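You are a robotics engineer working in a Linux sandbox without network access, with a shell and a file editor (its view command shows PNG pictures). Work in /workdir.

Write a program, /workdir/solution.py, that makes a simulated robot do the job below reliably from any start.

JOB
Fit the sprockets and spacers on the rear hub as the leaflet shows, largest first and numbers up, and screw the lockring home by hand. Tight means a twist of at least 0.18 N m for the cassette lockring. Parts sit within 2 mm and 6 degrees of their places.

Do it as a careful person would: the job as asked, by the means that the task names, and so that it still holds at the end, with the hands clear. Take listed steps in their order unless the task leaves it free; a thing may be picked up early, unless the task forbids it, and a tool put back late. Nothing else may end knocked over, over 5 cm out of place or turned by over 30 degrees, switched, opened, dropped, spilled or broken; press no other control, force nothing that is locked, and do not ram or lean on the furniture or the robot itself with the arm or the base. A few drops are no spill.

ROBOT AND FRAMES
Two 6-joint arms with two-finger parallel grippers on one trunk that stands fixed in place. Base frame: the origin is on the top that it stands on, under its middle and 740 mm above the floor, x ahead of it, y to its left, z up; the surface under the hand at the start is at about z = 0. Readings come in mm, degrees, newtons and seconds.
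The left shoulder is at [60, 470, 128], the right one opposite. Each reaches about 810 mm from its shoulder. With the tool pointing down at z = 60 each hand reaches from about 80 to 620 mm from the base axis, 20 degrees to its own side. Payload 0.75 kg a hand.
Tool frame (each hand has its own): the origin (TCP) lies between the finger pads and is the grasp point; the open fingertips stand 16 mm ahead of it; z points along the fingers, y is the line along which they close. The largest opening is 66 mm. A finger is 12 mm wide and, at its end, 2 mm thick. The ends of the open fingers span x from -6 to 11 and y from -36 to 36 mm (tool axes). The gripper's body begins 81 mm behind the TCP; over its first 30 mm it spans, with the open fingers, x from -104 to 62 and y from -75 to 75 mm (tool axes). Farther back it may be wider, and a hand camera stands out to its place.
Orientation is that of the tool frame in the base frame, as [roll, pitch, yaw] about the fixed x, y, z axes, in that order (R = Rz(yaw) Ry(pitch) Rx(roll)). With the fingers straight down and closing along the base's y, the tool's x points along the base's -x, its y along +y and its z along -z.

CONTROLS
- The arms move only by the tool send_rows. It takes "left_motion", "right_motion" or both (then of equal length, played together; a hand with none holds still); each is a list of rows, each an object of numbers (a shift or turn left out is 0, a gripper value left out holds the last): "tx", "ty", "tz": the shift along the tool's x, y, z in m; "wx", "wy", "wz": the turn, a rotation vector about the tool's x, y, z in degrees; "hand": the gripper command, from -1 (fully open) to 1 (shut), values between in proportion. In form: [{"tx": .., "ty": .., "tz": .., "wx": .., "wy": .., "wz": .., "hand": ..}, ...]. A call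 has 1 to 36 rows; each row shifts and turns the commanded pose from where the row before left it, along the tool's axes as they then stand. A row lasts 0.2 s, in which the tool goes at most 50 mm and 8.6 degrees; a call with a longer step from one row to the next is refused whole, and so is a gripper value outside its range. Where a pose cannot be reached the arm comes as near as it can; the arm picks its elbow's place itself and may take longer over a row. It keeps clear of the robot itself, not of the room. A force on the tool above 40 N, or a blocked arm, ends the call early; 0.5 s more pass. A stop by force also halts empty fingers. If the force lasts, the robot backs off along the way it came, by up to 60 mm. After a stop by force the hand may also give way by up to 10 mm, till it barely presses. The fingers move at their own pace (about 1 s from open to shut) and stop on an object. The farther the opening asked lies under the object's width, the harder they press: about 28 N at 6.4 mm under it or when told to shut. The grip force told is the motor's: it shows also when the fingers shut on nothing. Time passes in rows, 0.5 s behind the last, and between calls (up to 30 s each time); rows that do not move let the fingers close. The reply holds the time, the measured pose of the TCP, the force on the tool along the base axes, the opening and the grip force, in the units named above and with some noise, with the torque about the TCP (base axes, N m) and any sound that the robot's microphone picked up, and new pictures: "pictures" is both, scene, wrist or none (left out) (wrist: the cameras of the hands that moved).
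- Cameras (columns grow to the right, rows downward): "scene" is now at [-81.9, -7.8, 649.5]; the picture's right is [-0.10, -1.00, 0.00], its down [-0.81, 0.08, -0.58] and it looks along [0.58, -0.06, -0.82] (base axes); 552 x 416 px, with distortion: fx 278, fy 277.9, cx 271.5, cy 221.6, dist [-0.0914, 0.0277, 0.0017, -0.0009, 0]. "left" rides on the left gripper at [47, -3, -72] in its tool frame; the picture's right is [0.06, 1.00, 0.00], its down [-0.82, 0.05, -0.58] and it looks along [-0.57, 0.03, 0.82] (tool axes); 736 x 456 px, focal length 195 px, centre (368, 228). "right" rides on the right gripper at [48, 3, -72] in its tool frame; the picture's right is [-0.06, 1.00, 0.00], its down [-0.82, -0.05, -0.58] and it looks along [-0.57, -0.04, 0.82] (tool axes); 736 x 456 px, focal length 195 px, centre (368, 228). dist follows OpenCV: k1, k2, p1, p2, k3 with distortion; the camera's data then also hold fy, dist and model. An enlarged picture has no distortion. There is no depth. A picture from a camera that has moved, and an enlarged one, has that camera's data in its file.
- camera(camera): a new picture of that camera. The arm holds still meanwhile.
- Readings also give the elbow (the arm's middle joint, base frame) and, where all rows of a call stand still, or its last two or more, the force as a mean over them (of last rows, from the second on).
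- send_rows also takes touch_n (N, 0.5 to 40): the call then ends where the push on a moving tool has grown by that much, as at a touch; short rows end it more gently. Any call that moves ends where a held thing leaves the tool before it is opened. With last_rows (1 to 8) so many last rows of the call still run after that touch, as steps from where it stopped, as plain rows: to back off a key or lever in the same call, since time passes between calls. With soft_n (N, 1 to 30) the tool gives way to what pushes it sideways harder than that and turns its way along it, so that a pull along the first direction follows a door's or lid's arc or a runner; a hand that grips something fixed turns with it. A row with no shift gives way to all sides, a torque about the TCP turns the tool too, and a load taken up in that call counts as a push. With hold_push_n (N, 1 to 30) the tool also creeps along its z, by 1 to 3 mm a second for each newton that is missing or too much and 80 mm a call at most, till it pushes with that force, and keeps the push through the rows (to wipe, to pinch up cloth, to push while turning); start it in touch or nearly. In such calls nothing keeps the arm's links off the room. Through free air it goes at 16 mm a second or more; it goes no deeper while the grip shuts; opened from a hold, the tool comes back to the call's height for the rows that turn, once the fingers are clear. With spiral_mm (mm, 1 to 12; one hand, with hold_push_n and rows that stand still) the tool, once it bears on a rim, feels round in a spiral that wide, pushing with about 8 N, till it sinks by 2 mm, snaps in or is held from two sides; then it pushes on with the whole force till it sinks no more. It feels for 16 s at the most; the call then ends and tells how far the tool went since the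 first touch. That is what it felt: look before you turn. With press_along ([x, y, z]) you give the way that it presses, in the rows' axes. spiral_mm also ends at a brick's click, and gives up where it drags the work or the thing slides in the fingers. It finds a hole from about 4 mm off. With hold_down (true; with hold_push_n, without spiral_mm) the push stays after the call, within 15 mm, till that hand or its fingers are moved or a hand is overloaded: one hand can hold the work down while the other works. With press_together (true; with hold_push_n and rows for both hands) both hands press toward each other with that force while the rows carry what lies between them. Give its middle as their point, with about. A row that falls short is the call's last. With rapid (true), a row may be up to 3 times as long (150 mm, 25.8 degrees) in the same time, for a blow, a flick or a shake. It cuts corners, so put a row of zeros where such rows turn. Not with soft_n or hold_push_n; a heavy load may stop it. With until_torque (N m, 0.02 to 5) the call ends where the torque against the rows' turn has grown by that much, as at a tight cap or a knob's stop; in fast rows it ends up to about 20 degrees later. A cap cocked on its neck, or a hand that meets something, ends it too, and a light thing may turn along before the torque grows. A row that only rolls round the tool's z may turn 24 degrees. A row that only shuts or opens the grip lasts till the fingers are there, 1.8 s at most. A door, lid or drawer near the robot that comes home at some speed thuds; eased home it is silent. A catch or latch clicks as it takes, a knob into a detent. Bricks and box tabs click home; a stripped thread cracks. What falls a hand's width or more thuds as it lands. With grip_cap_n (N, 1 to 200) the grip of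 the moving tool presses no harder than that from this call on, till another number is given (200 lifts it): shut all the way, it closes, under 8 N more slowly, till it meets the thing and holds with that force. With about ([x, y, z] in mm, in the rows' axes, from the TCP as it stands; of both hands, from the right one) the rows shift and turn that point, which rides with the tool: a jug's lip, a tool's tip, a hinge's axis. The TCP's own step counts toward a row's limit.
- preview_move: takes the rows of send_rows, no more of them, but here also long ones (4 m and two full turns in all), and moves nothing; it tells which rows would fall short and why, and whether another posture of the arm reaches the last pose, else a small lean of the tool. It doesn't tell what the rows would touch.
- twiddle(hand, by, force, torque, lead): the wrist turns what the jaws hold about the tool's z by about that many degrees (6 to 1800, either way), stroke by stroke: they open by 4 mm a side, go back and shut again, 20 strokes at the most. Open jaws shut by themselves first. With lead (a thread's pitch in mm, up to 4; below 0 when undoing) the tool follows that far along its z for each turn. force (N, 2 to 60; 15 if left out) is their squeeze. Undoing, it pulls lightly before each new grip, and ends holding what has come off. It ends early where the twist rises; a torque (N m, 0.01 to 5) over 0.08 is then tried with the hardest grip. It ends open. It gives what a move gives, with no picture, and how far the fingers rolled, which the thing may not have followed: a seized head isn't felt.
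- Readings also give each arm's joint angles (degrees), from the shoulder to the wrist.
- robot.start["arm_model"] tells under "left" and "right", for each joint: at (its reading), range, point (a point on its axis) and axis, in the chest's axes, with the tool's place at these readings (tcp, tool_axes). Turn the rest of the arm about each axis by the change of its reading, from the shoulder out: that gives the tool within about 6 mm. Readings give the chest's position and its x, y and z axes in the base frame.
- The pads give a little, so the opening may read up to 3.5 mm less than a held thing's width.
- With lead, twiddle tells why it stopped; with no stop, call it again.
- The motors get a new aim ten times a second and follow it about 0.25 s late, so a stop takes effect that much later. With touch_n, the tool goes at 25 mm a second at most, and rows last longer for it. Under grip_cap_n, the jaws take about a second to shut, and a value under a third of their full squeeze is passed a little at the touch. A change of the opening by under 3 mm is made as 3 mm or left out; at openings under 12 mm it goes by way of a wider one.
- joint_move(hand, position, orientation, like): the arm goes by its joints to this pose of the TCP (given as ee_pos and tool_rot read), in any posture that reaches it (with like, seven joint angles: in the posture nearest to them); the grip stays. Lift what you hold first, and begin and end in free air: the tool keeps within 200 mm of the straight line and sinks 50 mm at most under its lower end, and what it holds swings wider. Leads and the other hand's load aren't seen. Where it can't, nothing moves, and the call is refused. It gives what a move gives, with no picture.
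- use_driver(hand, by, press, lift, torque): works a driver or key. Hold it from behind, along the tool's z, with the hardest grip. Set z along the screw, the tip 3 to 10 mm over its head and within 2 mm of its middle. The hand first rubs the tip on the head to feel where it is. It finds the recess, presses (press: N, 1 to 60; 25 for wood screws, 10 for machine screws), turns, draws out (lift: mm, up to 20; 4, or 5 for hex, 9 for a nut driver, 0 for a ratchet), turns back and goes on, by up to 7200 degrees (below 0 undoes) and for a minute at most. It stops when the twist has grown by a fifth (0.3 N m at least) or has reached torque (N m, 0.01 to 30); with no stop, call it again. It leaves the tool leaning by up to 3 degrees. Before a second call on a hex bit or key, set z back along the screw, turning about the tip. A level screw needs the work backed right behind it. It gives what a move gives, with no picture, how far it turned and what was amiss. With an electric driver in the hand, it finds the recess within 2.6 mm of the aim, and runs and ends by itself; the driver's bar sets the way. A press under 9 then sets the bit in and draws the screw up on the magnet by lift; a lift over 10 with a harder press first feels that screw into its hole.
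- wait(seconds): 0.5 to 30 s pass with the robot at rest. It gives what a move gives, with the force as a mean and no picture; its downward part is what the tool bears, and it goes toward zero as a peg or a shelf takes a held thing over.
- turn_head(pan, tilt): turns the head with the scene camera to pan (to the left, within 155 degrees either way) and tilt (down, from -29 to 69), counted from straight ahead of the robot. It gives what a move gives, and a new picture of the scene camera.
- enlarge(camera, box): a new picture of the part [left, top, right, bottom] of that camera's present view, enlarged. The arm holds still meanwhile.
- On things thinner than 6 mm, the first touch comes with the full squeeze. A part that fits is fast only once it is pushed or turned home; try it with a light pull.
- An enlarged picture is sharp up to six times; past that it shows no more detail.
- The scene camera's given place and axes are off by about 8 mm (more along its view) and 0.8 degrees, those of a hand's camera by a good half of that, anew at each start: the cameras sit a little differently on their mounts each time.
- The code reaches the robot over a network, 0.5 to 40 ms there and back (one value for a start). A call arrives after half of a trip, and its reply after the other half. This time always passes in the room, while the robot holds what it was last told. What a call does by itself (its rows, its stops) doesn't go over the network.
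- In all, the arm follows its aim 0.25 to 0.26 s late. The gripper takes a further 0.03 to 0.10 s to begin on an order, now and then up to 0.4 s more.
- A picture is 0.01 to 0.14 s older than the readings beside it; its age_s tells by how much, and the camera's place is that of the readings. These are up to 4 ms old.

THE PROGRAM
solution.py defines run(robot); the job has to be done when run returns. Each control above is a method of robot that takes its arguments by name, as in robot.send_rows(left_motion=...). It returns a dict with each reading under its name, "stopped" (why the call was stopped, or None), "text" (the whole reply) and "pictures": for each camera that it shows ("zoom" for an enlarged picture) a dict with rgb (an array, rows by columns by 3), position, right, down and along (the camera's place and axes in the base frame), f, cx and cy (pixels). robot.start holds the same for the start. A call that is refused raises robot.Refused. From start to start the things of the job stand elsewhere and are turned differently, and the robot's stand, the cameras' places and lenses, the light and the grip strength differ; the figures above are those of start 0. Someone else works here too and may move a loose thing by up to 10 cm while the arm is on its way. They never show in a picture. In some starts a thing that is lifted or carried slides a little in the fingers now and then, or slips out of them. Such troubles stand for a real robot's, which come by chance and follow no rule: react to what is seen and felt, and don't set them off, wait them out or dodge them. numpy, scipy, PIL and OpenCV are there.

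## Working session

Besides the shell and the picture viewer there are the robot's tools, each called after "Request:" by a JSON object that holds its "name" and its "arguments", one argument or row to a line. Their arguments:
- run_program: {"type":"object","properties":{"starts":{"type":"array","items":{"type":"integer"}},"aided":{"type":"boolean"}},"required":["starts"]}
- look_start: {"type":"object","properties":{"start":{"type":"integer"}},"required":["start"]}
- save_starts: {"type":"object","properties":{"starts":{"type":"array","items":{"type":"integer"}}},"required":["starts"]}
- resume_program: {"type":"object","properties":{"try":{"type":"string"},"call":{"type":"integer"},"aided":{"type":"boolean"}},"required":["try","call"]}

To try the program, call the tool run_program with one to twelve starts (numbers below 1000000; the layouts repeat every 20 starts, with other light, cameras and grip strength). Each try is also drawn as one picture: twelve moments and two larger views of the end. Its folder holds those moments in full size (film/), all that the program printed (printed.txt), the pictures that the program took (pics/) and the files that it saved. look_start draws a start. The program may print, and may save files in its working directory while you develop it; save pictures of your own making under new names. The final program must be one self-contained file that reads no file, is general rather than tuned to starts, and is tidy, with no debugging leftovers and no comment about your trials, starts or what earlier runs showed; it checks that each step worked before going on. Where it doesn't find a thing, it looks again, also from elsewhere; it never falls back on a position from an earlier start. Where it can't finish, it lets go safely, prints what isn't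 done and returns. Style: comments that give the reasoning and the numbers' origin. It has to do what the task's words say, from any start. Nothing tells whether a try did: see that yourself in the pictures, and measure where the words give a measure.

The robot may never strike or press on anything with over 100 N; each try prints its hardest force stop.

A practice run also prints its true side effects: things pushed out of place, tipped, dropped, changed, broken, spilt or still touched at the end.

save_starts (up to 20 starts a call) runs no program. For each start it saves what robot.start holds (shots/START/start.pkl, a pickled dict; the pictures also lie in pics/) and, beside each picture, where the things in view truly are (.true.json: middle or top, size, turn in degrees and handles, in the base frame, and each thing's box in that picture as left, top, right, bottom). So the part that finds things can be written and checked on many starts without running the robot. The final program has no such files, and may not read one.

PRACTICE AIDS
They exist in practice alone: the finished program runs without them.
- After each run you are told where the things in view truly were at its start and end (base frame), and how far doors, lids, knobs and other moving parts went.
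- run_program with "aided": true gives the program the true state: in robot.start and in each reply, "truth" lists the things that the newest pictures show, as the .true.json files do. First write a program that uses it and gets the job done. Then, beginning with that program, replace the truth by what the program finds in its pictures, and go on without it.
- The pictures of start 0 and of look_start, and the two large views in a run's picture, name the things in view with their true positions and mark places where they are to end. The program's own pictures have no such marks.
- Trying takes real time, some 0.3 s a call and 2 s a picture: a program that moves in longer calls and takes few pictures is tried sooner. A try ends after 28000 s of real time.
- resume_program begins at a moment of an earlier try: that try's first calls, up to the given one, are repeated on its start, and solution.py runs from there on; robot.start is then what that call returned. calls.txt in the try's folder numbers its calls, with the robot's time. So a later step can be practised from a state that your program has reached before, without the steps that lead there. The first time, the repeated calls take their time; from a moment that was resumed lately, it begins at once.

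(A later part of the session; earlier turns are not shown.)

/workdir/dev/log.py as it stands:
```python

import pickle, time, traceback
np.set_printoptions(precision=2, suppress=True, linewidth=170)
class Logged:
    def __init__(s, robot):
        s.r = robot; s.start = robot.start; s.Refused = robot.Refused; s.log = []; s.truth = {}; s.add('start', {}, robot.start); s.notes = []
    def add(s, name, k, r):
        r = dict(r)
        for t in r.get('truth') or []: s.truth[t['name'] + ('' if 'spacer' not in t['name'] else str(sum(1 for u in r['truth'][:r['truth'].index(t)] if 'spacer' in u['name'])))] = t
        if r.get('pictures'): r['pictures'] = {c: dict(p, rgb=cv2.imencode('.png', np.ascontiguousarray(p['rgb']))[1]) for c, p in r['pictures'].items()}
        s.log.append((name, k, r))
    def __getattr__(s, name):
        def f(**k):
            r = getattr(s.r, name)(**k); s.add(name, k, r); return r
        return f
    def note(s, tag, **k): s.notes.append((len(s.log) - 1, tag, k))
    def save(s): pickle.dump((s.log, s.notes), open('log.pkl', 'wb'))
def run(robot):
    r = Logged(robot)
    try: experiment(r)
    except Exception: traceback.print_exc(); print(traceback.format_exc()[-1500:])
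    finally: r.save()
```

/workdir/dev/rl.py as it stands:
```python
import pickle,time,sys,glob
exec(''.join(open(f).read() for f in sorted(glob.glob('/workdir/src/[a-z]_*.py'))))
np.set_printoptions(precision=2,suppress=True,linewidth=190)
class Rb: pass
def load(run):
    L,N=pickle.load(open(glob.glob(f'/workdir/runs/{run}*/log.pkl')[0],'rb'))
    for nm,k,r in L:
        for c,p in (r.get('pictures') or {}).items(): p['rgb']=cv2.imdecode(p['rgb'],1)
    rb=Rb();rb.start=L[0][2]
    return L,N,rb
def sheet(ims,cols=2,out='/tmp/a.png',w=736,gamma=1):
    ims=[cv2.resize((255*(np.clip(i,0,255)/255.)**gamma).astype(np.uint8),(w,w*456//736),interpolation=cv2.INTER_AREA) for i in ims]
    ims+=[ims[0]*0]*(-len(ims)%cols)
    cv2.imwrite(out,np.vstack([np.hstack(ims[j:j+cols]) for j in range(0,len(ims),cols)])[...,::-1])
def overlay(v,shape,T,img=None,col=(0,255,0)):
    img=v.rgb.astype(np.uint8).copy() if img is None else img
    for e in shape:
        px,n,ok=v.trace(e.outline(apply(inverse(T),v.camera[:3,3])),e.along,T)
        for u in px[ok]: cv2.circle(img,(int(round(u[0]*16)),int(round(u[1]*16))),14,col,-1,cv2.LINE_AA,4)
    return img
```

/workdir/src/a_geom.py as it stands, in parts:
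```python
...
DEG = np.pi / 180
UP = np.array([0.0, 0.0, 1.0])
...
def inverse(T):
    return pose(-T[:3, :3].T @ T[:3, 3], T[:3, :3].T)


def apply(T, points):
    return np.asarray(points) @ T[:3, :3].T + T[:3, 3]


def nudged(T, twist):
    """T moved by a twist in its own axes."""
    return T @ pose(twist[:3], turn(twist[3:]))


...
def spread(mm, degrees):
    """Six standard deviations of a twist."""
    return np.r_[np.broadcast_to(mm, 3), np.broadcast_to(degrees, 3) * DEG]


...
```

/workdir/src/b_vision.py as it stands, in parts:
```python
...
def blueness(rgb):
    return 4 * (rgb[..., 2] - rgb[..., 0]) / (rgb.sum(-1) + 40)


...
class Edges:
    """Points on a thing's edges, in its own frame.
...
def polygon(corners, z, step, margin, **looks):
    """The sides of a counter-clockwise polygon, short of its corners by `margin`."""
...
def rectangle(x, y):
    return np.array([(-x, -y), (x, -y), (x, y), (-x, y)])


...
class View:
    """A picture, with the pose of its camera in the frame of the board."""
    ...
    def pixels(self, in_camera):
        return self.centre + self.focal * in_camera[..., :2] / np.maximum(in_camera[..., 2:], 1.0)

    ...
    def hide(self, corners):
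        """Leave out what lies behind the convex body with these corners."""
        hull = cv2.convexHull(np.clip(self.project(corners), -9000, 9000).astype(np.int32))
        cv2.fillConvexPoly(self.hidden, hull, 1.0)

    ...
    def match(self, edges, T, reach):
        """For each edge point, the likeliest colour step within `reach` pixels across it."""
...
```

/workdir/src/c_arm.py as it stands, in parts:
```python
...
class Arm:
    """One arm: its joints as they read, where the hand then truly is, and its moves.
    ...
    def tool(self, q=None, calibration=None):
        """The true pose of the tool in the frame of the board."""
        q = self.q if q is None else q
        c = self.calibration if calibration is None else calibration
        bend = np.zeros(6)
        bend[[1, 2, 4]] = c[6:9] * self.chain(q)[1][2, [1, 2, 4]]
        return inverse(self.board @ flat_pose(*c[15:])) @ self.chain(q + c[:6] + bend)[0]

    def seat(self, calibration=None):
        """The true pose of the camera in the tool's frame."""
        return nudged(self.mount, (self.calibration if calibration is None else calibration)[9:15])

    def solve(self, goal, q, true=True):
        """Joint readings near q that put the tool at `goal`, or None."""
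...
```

View /tmp/a.png

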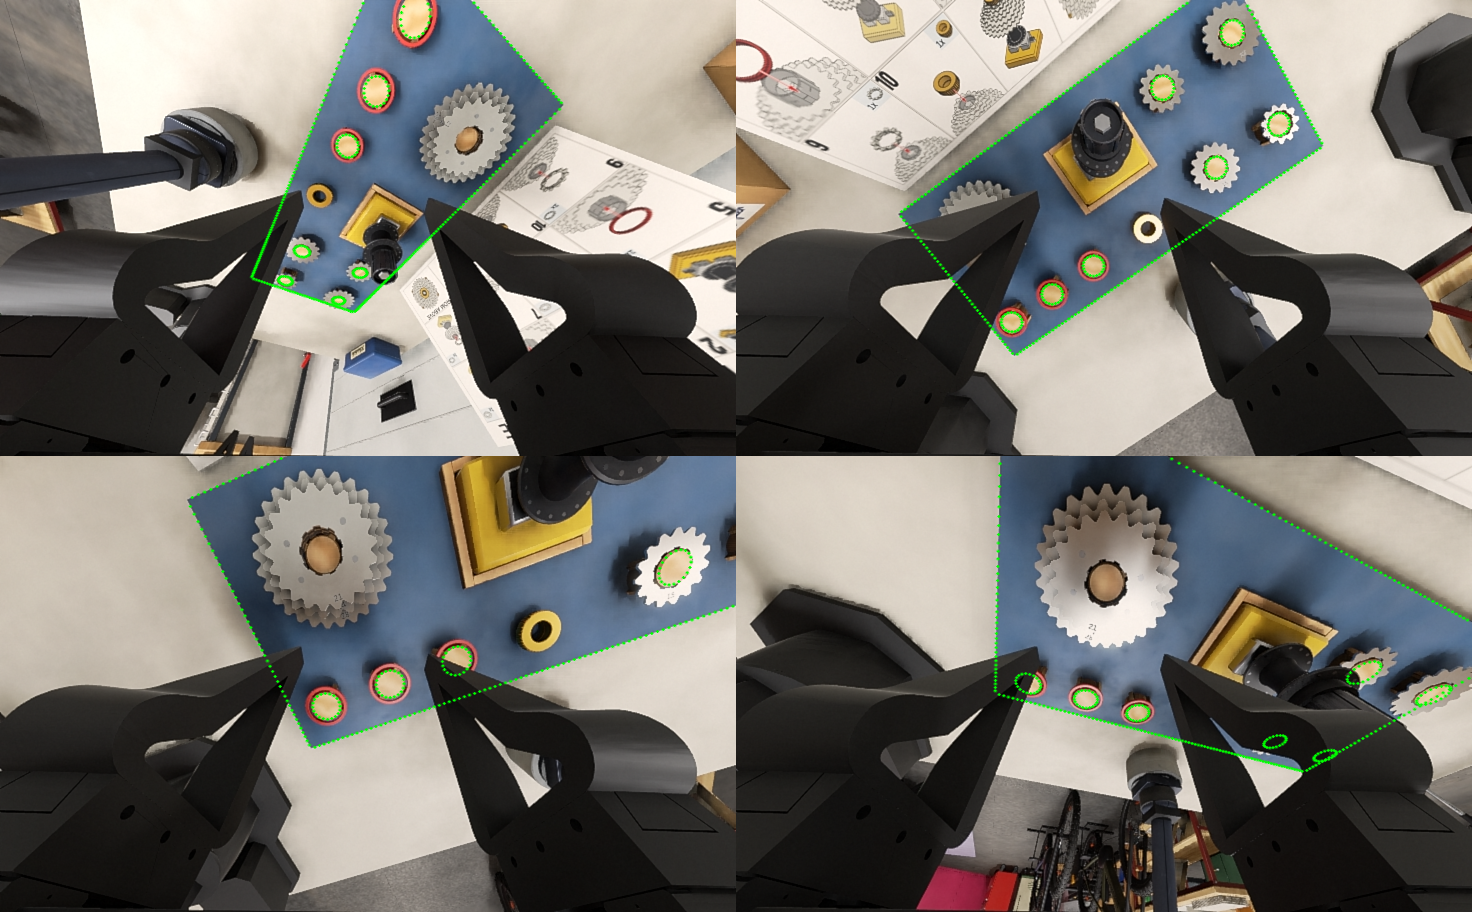

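```bash
cd /workdir; cat > dev/dims.py <<'E'
exec(open('/workdir/dev/rl.py').read())
from scipy.sparse import lil_matrix
SETS=[]
for run in ('011_start0','011_start4'):
    L,N,rb=load(run)
    for i,t,c in N:
        if t!='cal': continue
        a=Arm(rb,c['side']);a.board=c['board'];a.calibration=c['c'].copy()
        pics=[r['pictures'][a.side] for nm,k,r in L if nm=='camera' and k['camera']==a.side]
        SETS.append((a,[(f[0],p) for f,p in zip(c['fits'],pics)]))
def model(d):
    b=polygon(np.array([(-d[0],-d[2]),(d[1],-d[2]),(d[1],d[2]),(-d[0],d[2])]),30,1e9,5,tint=blueness)
    C=np.array([(-d[0],-d[2]),(d[1],-d[2]),(d[1],d[2]),(-d[0],d[2])]);P=[];A=[]
    for p,q,n in zip(C,np.roll(C,-1,0),(50,100,50,100)):
        for t in np.linspace(.02,.98,n):P.append([*(p+(q-p)*t),30]);A.append([*(q-p),0])
    f=polygon(rectangle(49,59)+[0,0],0,4,3);f.points=f.points*[d[3]/49,d[4]/59,0]+[30,0,d[5]];f.tint=lambda c:-blueness(c);f.wall=0
    return [Edges(P,np.array(A),blueness),f]
d=np.array([129.2,129.2,129.2+140,49.2,59.1,37.5,0.])
def fingers(v,T):
    for s in(-1,1): v.hide(apply(T,[(x,s*(33+y),z) for x,y,z in[(9,-1,17),(-3,-1,17),(9,2,17),(-3,2,17),(22,2,-35),(-24,2,-35),(22,22,-35),(-24,22,-35)]]))
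    for s in(-1,1): v.hide(apply(T,[(x,s*y,z) for x in(-24,24) for y in(25,80) for z in(-35,-62)]))
for rnd,span in enumerate((4,2.5,2)):
    OBS=[]
    for a,views in SETS:
        o=[]
        for q,p in views:
            v=View(p,a.tool(q)@a.seat());fingers(v,a.tool(q));E=model(d);oo=[]
            v.hide([(30+x,y,z) for x in(-32,32) for y in(-32,32) for z in(40,150)])
            for g,e in enumerate(E):
                idx=np.arange(len(e.points))
                if g==1: idx=idx[np.sum(np.cross(e.along,UP)*(v.camera[:3,3]-e.points),1)<0]
                if not len(idx):continue
                ee=Edges(e.points[idx],e.along[idx],e.tint);P,px,n,_=v.match(ee,np.eye(4),span)
                if len(P): oo.append((g,np.argmin(np.linalg.norm(P[:,None]-e.points,axis=2),1),px,n))
            o.append((q,v,oo))
        OBS.append(o)
    def res(x,j):
        a=SETS[j][0];c=x[7:];E=model(x[:7]);R=[]
        for q,v,oo in OBS[j]:
            T=inverse(a.tool(q,c)@a.seat(c))
            for g,idx,px,n in oo: R.append(np.sum((px-v.pixels(apply(T,E[g].points[idx])))*n,1)-x[6]*(1 if g==0 else -1))
        return np.concatenate(R)
    for it in range(4):
        n=7+19*len(SETS);H=np.zeros((n,n));b=np.zeros(n);H[:7,:7]=np.eye(7)*.1;rr=[]
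        for j,(a,_) in enumerate(SETS):
            x=np.r_[d,a.calibration];st=np.r_[[.01]*7,a.DOUBT*.001];r=res(x,j);J=np.array([(res(x+np.eye(26)[k]*st[k],j)-r)/st[k] for k in range(26)]).T
            w=1/(1+(r/.5)**2)**2;ix=np.r_[:7,7+19*j:26+19*j];H[np.ix_(ix,ix)]+=J.T@(J*w[:,None])+np.diag(np.r_[[0]*7,a.DOUBT**-2]);b[ix]+=J.T@(w*r)+np.r_[[0]*7,a.calibration/a.DOUBT**2];rr.append(np.median(abs(r)))
        dx=-np.linalg.solve(H,b);d+=dx[:7]
        for j,(a,_) in enumerate(SETS):a.calibration=a.calibration+dx[7+19*j:26+19*j]
    print(d,np.array(rr),np.sqrt(np.diag(np.linalg.inv(H)))[:7])
sd=np.sqrt(np.diag(np.linalg.inv(H)))[7:26];print('sd',sd[:6]/DEG,sd[6:9]*1e5,sd[9:12],sd[12:15]/DEG,sd[15:18])
for a,_ in SETS: c=a.calibration;print(c[:6] / DEG, c[6:9] * 1e5, c[9:12], c[12:15] / DEG, c[15:18], c[18] / DEG)
pickle.dump([a.calibration for a,_ in SETS],open('/tmp/cals.pkl','wb'))
E
python3 dev/dims.py
```

```text
[129.33 129.9  269.56  49.16  59.17  37.73  -0.14] [0.15 0.21 0.11 0.14] [0.2  0.14 0.25 0.14 0.21 0.27 0.09]
[129.17 130.02 269.61  49.3   59.23  37.83  -0.1 ] [0.15 0.2  0.11 0.14] [0.21 0.15 0.25 0.16 0.22 0.28 0.09]
[129.34 129.93 269.65  49.14  59.13  37.82  -0.15] [0.15 0.19 0.1  0.14] [0.2  0.14 0.25 0.14 0.21 0.28 0.09]
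sd [0.88 0.23 0.25 0.04 0.08 0.5 ] [0.52 0.8  1.25] [0.48 0.35 0.66] [0.06 0.29 0.41] [6.93 4.21 0.93]
[-0.14 -0.03 -0.18  0.43  3.5  -3.09] [0.37 0.34 0.89] [-2.42 -4.95 12.03] [ 0.38 -0.19 -0.06] [-10.28   3.32   1.57] 0.21544019512789814
[ 0.36 -0.13 -0.31 -3.32 -1.3   6.23] [-0.24  0.18 -0.02] [-1.38 -0.31  4.53] [ 0.03 -0.17  0.01] [12.56 -2.33  0.96] -0.8296636746204598
[-0.01  0.4  -0.86 -0.34 -0.17 -0.96] [ 0.31 -0.15 -1.72] [ 2.05 -1.97 -6.33] [-0.3  -0.18 -0.12] [-4.28  7.81  0.32] 0.11278851254330267
[-0.32  0.23  0.03  1.17  0.33  0.73] [-0.12 -0.42  0.14] [  6.69   0.73 -10.41] [-0.34  0.99  0.67] [-10.88   9.88  -1.16] 0.13361193118083714
```

```bash
cd /workdir; cat > dev/finger2.py <<'E'
exec(open('/workdir/dev/rl.py').read())
cals=pickle.load(open('/tmp/cals.pkl','rb'));D=[];SEAT=[];j=0
for run in ('011_start0','011_start4'):
    L,N,rb=load(run)
    for side in('left','right'):
        a=Arm(rb,side);a.calibration=cals[j];SEAT.append(a.seat())
        for i,t,k in N:
            if t=='fingers' and k['side']==side: D.append((j,L[i][2]['pictures']['zoom'],k['o']))
        j+=1
M0={('007_start3','left'):[1.62,1.22,-11.75,-.07,-.35,-.11],('007_start3','right'):[-0.12,4.34,1.46,.24,.06,-.02],('007_start9','left'):[2.85,-1.91,-2.4,.46,-.37,-.13],('007_start9','right'):[-2.06,-7.64,.81,-.33,-.35,-.1]}
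for run in ('007_start3','007_start9'):
    L=pickle.load(open(f'/workdir/runs/{run}/log.pkl','rb'));rb=Rb();rb.start=L[0][2]
    for side in('left','right'):
        a=Arm(rb,side);SEAT.append(nudged(a.mount,np.array(M0[run,side])*[1,1,1,DEG,DEG,DEG]))
        for nm,k,r in L:
            if nm=='enlarge' and 'item' not in k and k['camera']==side and r[side+'_opening']>10: D.append((j,r['pictures']['zoom'],r[side+'_opening']))
        j+=1
def shape(p,o):
    A,B,C,E,A2=np.r_[p[0],p[1],16],np.r_[p[2],0,16],np.r_[p[3:5],-15],np.r_[p[5:7],-15],np.r_[p[0],0,16];P=[];Tn=[]
    for a,b,t in ((C,A,np.linspace(0,.9,16)),(A2,B,np.linspace(.2,.8,8)),(B,E,np.linspace(.08,1,16))):
        for s in (-1,1):
            P+=[((a+(b-a)*u)+[0,o/2,0])*[1,s,1] for u in t];Tn+=[(b-a)*[1,s,1]*s]*len(t)
    return Edges(P,np.array(Tn,float),darkness)
p=np.array([8,1,-2,14,11,-13,3.]);m=np.zeros((8,6));V=[View(pic,np.eye(4)) for j,pic,o in D]
for span in (14,10,6,4,2,2):
    obs=[]
    for (j,pic,o),v in zip(D,V):
        v.camera=nudged(SEAT[j],m[j]);e=shape(p,o);P,px,n,_=v.match(e,np.eye(4),span);obs.append((np.argmin(np.linalg.norm(P[:,None]-e.points,axis=2),1),px,n))
    def res(x):
        mm=x[7:].reshape(8,6)
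        return np.concatenate([np.sum((v.pixels(apply(inverse(nudged(SEAT[j],mm[j])),shape(x[:7],o).points[ix]))-px)*n,1)/(span*.2) for (j,pic,o),v,(ix,px,n) in zip(D,V,obs)])
    for it in range(4):
        x=np.r_[p,m.ravel()];sd=np.r_[[10]*7,np.tile(spread((.4,.4,.6),(.1,.25,.3)),8)];r=res(x);J=np.array([(res(x+np.eye(55)[k]*sd[k]*.001)-r)/sd[k]*1000 for k in range(55)]).T
        w=1/(1+r**2)**2*.2;x=x-np.linalg.solve(J.T@(J*w[:,None])+np.diag(sd**-2),J.T@(w*r)+np.r_[[0]*7,x[7:]]/sd**2);p=x[:7];m=x[7:].reshape(8,6)
    print(span,p,np.median(abs(r))*span*.2,len(r)/len(D))
print(m/[1,1,1,DEG,DEG,DEG])
ims=[]
for k in(0,5,10,27): V[k].camera=nudged(SEAT[D[k][0]],m[D[k][0]]);ims.append(overlay(V[k],[shape(p,D[k][2])],np.eye(4)))
sheet(ims,gamma=.6,w=600)
E
python3 dev/finger2.py
```

```text
14 [  7.73   2.23  -1.88  14.66  13.87 -12.75   3.  ] 0.8096181844179569 67.84375
10 [  8.35   1.8   -1.71  14.55  15.39 -12.64   3.02] 0.32934800249699914 69.625
6 [  8.35   1.85  -1.68  14.48  15.65 -12.59   3.01] 0.29100283459034787 69.53125
4 [  8.34   1.89  -1.68  14.46  15.69 -12.57   3.01] 0.2663137093144524 67.6875
2 [  8.32   2.    -1.68  14.44  15.75 -12.54   2.99] 0.23051387379674076 65.1875
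2 [  8.31   2.02  -1.68  14.46  15.71 -12.52   2.99] 0.23702294249985756 65.28125
[[ 0.85  0.62  0.37 -0.03  0.18  0.1 ]
 [-0.01 -0.1  -1.24 -0.01 -0.04  0.18]
 [ 0.23  0.24  0.24 -0.02  0.05  0.09]
 [-0.27  0.14  0.14  0.   -0.01 -0.01]
 [ 0.78 -0.54 -0.11  0.06  0.36  0.17]
 [ 0.06  0.41 -0.52 -0.03 -0.01  0.15]
 [ 0.37 -0.23 -0.63  0.02  0.38 -0.55]
 [ 0.29  0.33 -0.59 -0.04 -0.04 -0.05]]
```

View /tmp/a.png

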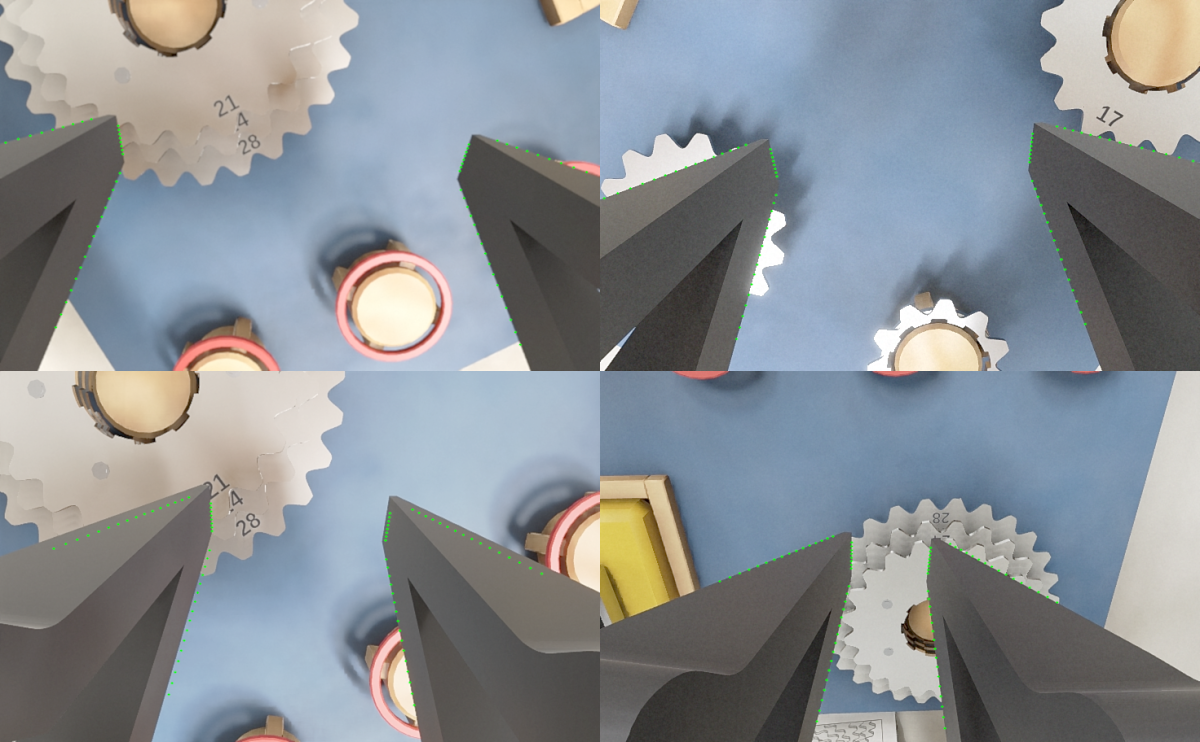

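```bash
cd /workdir && ls -la . src dev runs | head -120 && cat build.sh && cat src/a_geom.py src/b_vision.py
```

```text
.:
total 72
drwxr-xr-x  9 agent agent  4096 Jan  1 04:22 .
drwxr-xr-x 22 root  root   4096 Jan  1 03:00 ..
drwxr-xr-x  2 agent agent  4096 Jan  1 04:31 __pycache__
-rwxr-xr-x  1 agent agent   114 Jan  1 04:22 build.sh
drwxr-xr-x  2 agent agent  4096 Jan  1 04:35 dev
drwxr-xr-x  2 agent agent  4096 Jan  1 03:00 pics
drwxr-xr-x 17 agent agent  4096 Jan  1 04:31 runs
drwxr-xr-x 22 agent agent  4096 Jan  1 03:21 shots
-rw-r--r--  1 agent agent 31292 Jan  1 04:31 solution.py
drwxr-xr-x  2 agent agent  4096 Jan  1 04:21 src
drwxr-xr-x  3 agent agent  4096 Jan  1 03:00 start0

dev:
total 108
drwxr-xr-x 2 agent agent 4096 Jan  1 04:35 .
drwxr-xr-x 9 agent agent 4096 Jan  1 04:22 ..
-rw-r--r-- 1 agent agent 6634 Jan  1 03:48 ba.py
-rw-r--r-- 1 agent agent 2349 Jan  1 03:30 base.py
-rw-r--r-- 1 agent agent 2758 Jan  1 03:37 base2.py
-rw-r--r-- 1 agent agent 3252 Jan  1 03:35 board0.py
-rw-r--r-- 1 agent agent 3326 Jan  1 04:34 dims.py
-rw-r--r-- 1 agent agent 1377 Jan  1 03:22 e1.py
-rw-r--r-- 1 agent agent 1798 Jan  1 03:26 e2.py
-rw-r--r-- 1 agent agent 3079 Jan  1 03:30 e3.py
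-rw-r--r-- 1 agent agent 3445 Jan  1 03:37 e4.py
-rw-r--r-- 1 agent agent 1792 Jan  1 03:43 e5.py
-rw-r--r-- 1 agent agent 3733 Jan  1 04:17 finger.py
-rw-r--r-- 1 agent agent 2602 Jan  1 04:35 finger2.py
-rw-r--r-- 1 agent agent 2614 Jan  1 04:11 fitarm.py
-rw-r--r-- 1 agent agent 1692 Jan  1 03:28 kin.py
-rw-r--r-- 1 agent agent 1139 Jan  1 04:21 log.py
-rw-r--r-- 1 agent agent  541 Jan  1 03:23 mont.py
-rw-r--r-- 1 agent agent 1113 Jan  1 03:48 par.json
-rw-r--r-- 1 agent agent 1092 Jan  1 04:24 rl.py
-rw-r--r-- 1 agent agent 2005 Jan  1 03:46 stations.py
-rw-r--r-- 1 agent agent  671 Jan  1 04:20 t1.py
-rw-r--r-- 1 agent agent  875 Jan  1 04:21 t2.py
-rw-r--r-- 1 agent agent 2814 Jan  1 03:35 vis.py
-rw-r--r-- 1 agent agent 1275 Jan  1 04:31 x1.py
-rw-r--r-- 1 agent agent 1670 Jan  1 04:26 x2.py

runs:
total 68
drwxr-xr-x 17 agent agent 4096 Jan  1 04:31 .
drwxr-xr-x  9 agent agent 4096 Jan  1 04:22 ..
drwxr-xr-x  3 agent agent 4096 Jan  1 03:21 002_start1
drwxr-xr-x  4 agent agent 4096 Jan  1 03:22 003_start0
drwxr-xr-x  4 agent agent 4096 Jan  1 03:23 004_start0
drwxr-xr-x  4 agent agent 4096 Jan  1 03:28 005_start0
drwxr-xr-x  4 agent agent 4096 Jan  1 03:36 006_start2
drwxr-xr-x  4 agent agent 4096 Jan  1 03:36 006_start9
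drwxr-xr-x  4 agent agent 4096 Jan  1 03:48 007_start3
drwxr-xr-x  4 agent agent 4096 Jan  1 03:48 007_start9
drwxr-xr-x  4 agent agent 4096 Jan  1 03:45 008_start3
drwxr-xr-x  4 agent agent 4096 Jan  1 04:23 009_start0
drwxr-xr-x  4 agent agent 4096 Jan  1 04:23 009_start4
drwxr-xr-x  4 agent agent 4096 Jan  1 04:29 010_start0
drwxr-xr-x  4 agent agent 4096 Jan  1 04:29 010_start4
drwxr-xr-x  4 agent agent 4096 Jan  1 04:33 011_start0
drwxr-xr-x  4 agent agent 4096 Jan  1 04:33 011_start4

src:
total 48
drwxr-xr-x 2 agent agent  4096 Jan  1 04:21 .
drwxr-xr-x 9 agent agent  4096 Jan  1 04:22 ..
-rw-r--r-- 1 agent agent  1840 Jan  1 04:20 a_geom.py
-rw-r--r-- 1 agent agent  9264 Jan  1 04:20 b_vision.py
-rw-r--r-- 1 agent agent 11013 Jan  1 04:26 c_arm.py
-rw-r--r-- 1 agent agent  5119 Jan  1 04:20 d_models.py
-rw-r--r-- 1 agent agent  1642 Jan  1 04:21 e_cal.py
#!/bin/bash
cd /workdir; cat src/[a-z]_*.py dev/log.py dev/$1.py > solution.py; python3 -m py_compile solution.py
import cv2
import numpy as np
from scipy.optimize import least_squares
from scipy.spatial.transform import Rotation

DEG = np.pi / 180
UP = np.array([0.0, 0.0, 1.0])


# ---------------------------------------------------------------------------
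# Poses: 4 x 4 matrices in mm.  A twist is a shift and a rotation vector (rad).
# ---------------------------------------------------------------------------

def turn(vector):
    return cv2.Rodrigues(np.asarray(vector, float))[0]


def turn_vector(matrix):
    return Rotation.from_matrix(matrix).as_rotvec()


def pose(place=(0, 0, 0), axes=None):
    T = np.eye(4)
    T[:3, 3] = place
    if axes is not None:
        T[:3, :3] = axes
    return T


def flat_pose(x, y, z, yaw=0.0):
    return pose((x, y, z), turn(UP * yaw))


def inverse(T):
    return pose(-T[:3, :3].T @ T[:3, 3], T[:3, :3].T)


def apply(T, points):
    return np.asarray(points) @ T[:3, :3].T + T[:3, 3]


def nudged(T, twist):
    """T moved by a twist in its own axes."""
    return T @ pose(twist[:3], turn(twist[3:]))


def twist_between(A, B):
    """The twist that nudges A into B."""
    D = inverse(A) @ B
    return np.r_[D[:3, 3], turn_vector(D[:3, :3])]


def raised(T, height):
    return pose(UP * height) @ T


def nearest_rotation(columns):
    U, _, V = np.linalg.svd(np.array(columns, float).T)
    return U @ V


def yaw_of(T):
    return np.arctan2(T[1, 0] - T[0, 1], T[0, 0] + T[1, 1])


def tilt_of(T):
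    return np.arccos(np.clip(T[2, 2], -1, 1))


def wrapped(angle, period=2 * np.pi):
    return (angle + period / 2) % period - period / 2


def spread(mm, degrees):
    """Six standard deviations of a twist."""
    return np.r_[np.broadcast_to(mm, 3), np.broadcast_to(degrees, 3) * DEG]


def polar(radius, angle):
    return np.stack([radius * np.cos(angle), radius * np.sin(angle)], -1)


# ---------------------------------------------------------------------------
# Pictures and edge fitting
# ---------------------------------------------------------------------------

def blueness(rgb):
    return 4 * (rgb[..., 2] - rgb[..., 0]) / (rgb.sum(-1) + 40)


def woodiness(rgb):
    return (rgb[..., 0] - rgb[..., 2] + 0.3 * rgb[..., 1]) / 130


def redness(rgb):
    return 3 * (rgb[..., 0] - rgb[..., 1]) / (rgb.sum(-1) + 40)


def brightness(rgb):
    return np.sqrt(np.maximum(rgb.mean(-1), 0)) / 8


def darkness(rgb):
    return -brightness(rgb)


class Edges:
    """Points on a thing's edges, in its own frame.

    `along` is the edge's direction, with the thing on its left as seen from the
    camera.  `tint` is a colour measure that is higher on the thing than beside
    it, or None where that depends on the background.  `wall` is how far the
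    side goes down from the edge: where the side shows, its foot is the outline.
    """

    def __init__(self, points, along, tint=None, wall=0.0):
        self.points = np.array(points, float)
        self.along = along / np.linalg.norm(along, axis=1, keepdims=True)
        self.tint, self.wall = tint, wall

    def outline(self, eye):
        """The points that make the outline for a camera at `eye`."""
        if not self.wall:
            return self.points
        shows = np.sum(np.cross(self.along, UP) * (eye - self.points), 1) > 0
        return self.points - np.outer(shows, UP * self.wall)


def circle(radius, z, count, centre=(0, 0), hole=False, **looks):
    angle = np.arange(count) * 2 * np.pi / count
    along = np.c_[-np.sin(angle), np.cos(angle), 0 * angle]
    return Edges(np.c_[polar(radius, angle) + centre, z + 0 * angle], -along if hole else along, **looks)


def polygon(corners, z, step, margin, **looks):
    """The sides of a counter-clockwise polygon, short of its corners by `margin`."""
    corners = np.c_[corners, np.full(len(corners), z)]
    points, along = [], []
    for a, b in zip(corners, np.roll(corners, -1, 0)):
        length = np.linalg.norm(b - a)
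        for t in np.linspace(margin, length - margin, max(2, round(length / step))):
            points.append(a + (b - a) * t / length)
            along.append(b - a)
    return Edges(points, np.array(along), **looks)


def rectangle(x, y):
    return np.array([(-x, -y), (x, -y), (x, y), (-x, y)])


def merged(edges):
    return Edges(np.vstack([e.points for e in edges]), np.vstack([e.along for e in edges]),
                 edges[0].tint, edges[0].wall)


class View:
    """A picture, with the pose of its camera in the frame of the board."""

    def __init__(self, picture, camera):
        self.rgb = np.asarray(picture["rgb"], np.float32)
        self.camera, self.focal = camera, picture["f"]
        self.centre = np.array([picture["cx"], picture["cy"]]) - 0.5
        self.size = np.array(self.rgb.shape[1::-1])
        self.hidden = np.zeros(self.rgb.shape[:2], np.float32)
        self.blurred = {}

    def pixels(self, in_camera):
        return self.centre + self.focal * in_camera[..., :2] / np.maximum(in_camera[..., 2:], 1.0)

    def project(self, points):
        return self.pixels(apply(inverse(self.camera), points))

    def scale(self, point):
        """Pixels per mm at a point."""
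        return self.focal / max(apply(inverse(self.camera), point)[2], 20.0)

    @staticmethod
    def sample(image, pixels):
        flat = pixels.reshape(-1, 2).astype(np.float32)
        rows = np.vstack([flat, np.zeros((-len(flat) % 4096, 2), np.float32)]).reshape(-1, 4096, 2)
        values = cv2.remap(image, rows, None, cv2.INTER_LINEAR, borderMode=cv2.BORDER_REPLICATE)
        return values.reshape(-1, *image.shape[2:])[:len(flat)].reshape(pixels.shape[:-1] + image.shape[2:])

    def colour(self, pixels, blur=0.8):
        if blur not in self.blurred:
            self.blurred[blur] = cv2.GaussianBlur(self.rgb, (0, 0), blur)
        return self.sample(self.blurred[blur], pixels)

    def shows(self, pixels, margin=2.0):
        inside = np.all((pixels > margin) & (pixels < self.size - 1 - margin), -1)
        return inside & (self.sample(self.hidden, pixels) < 0.01)

    def hide(self, corners):
        """Leave out what lies behind the convex body with these corners."""
        hull = cv2.convexHull(np.clip(self.project(corners), -9000, 9000).astype(np.int32))
        cv2.fillConvexPoly(self.hidden, hull, 1.0)

    def trace(self, points, along, poses):
        """Pixels and outward normals of edge points, for one pose or a stack of them."""
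        T = inverse(self.camera) @ poses
        axes = np.swapaxes(T[..., :3, :3], -1, -2)
        in_camera = points @ axes + T[..., None, :3, 3]
        pixels = self.pixels(in_camera)
        way = self.pixels(in_camera + 0.01 * along @ axes) - pixels
        normals = way[..., ::-1] * [-1, 1] / (np.linalg.norm(way, axis=-1, keepdims=True) + 1e-12)
        return pixels, normals, self.shows(pixels) & (in_camera[..., 2] > 15)

    def match(self, edges, T, reach):
        """For each edge point, the likeliest colour step within `reach` pixels across it."""
        points = edges.outline(apply(inverse(T), self.camera[:3, 3]))
        pixels, normals, visible = self.trace(points, edges.along, T)
        points, pixels, normals = points[visible], pixels[visible], normals[visible]
        if not len(points):
            return points, pixels, normals, 0
        across = np.arange(-np.ceil(reach) - 1, np.ceil(reach) + 1.1, 0.5)
        line = pixels[:, None] + across[:, None] * normals[:, None]
        colours = self.colour(line)
        step = np.linalg.norm(colours[:, 2:] - colours[:, :-2], axis=2)
        before, here, after = step[:, :-2], step[:, 1:-1], step[:, 2:]
        peak = (here >= before) & (here >= after) & (here > 4) & self.shows(line[:, 2:-2])
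        merit = np.sqrt(here)
        if edges.tint:
            tint = edges.tint(colours)
            merit = np.sqrt(np.clip(tint[:, :-4] - tint[:, 4:], 0, None))
            peak &= merit > 0.2
        merit = peak * merit * np.exp(-0.5 * (across[2:-2] / reach) ** 2)
        best = np.arange(len(points)), merit.argmax(1)
        curve = np.minimum(before[best] - 2 * here[best] + after[best], -1e-6)
        shift = across[best[1] + 2] + 0.25 * (before[best] - after[best]) / curve
        found = peak[best]
        return points[found], (pixels + shift[:, None] * normals)[found], normals[found], len(points)

    def score(self, shape, poses, slack):
        """How well each of many poses puts the shape on colour steps, give or take `slack` pixels."""
        total = 0.0
        for edges in shape:
            points = edges.outline(apply(inverse(poses[len(poses) // 2]), self.camera[:3, 3]))
            pixels, normals, visible = self.trace(points, edges.along, poses)
            blur = round(max(1.0, slack / 2))
            inner, outer = (self.colour(pixels + side * slack * normals, blur) for side in (-1, 1))
            if edges.tint:
                step = edges.tint(inner) - edges.tint(outer)
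            else:
                step = np.linalg.norm(inner - outer, axis=-1) / 150
            total = total + np.sum(visible * np.clip(step, -0.1, 0.5), -1)
        return total


class Fit:
    """The pose at which a shape's edges meet those in the pictures.

    `sights` pairs views with shapes (lists of Edges), `doubt` is the spread of
    the guess and `reaches` the narrowing search, in mm.  `share` is the part of
    the visible points that found their edge, `weight` the information matrix.
    """

    def __init__(self, sights, guess, doubt, reaches, start=None):
        T = guess if start is None else start
        for reach in reaches:
            matches, self.visible = [], 0
            for view, shape in sights:
                span = np.clip(reach * view.scale(T[:3, 3]), 2.0, 40.0)
                for edges in shape:
                    *match, visible = view.match(edges, T, span)
                    matches.append((view, max(0.4, 0.2 * span), *match))
                    self.visible += visible
            for _ in range(4):
                self.weight, self.found = np.zeros((6, 6)), 0
                pull = twist_between(guess, T) / doubt ** 2
                for view, noise, points, pixels, normals in matches:
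                    to_camera = inverse(view.camera) @ T
                    seen = apply(to_camera, points)
                    miss = np.sum((view.pixels(seen) - pixels) * normals, 1)
                    slope = np.c_[normals, -np.sum(normals * seen[:, :2], 1) / seen[:, 2]]
                    slope = (slope * view.focal / seen[:, 2:]) @ to_camera[:3, :3]
                    slope = np.c_[slope, np.cross(points, slope)]
                    # Neighbouring points err alike, so each counts as no better than a pixel.
                    trust = 1 / (1 + (miss / noise) ** 2) ** 2 / max(1.0, noise) ** 2
                    self.weight += slope.T @ (slope * trust[:, None])
                    pull += slope.T @ (miss * trust)
                    self.found += np.sum(np.abs(miss) < 0.8)
                T = nudged(T, -np.linalg.solve(self.weight + np.diag(doubt ** -2.0), pull))
        self.pose = T
        self.share = self.found / max(self.visible, 1)
```

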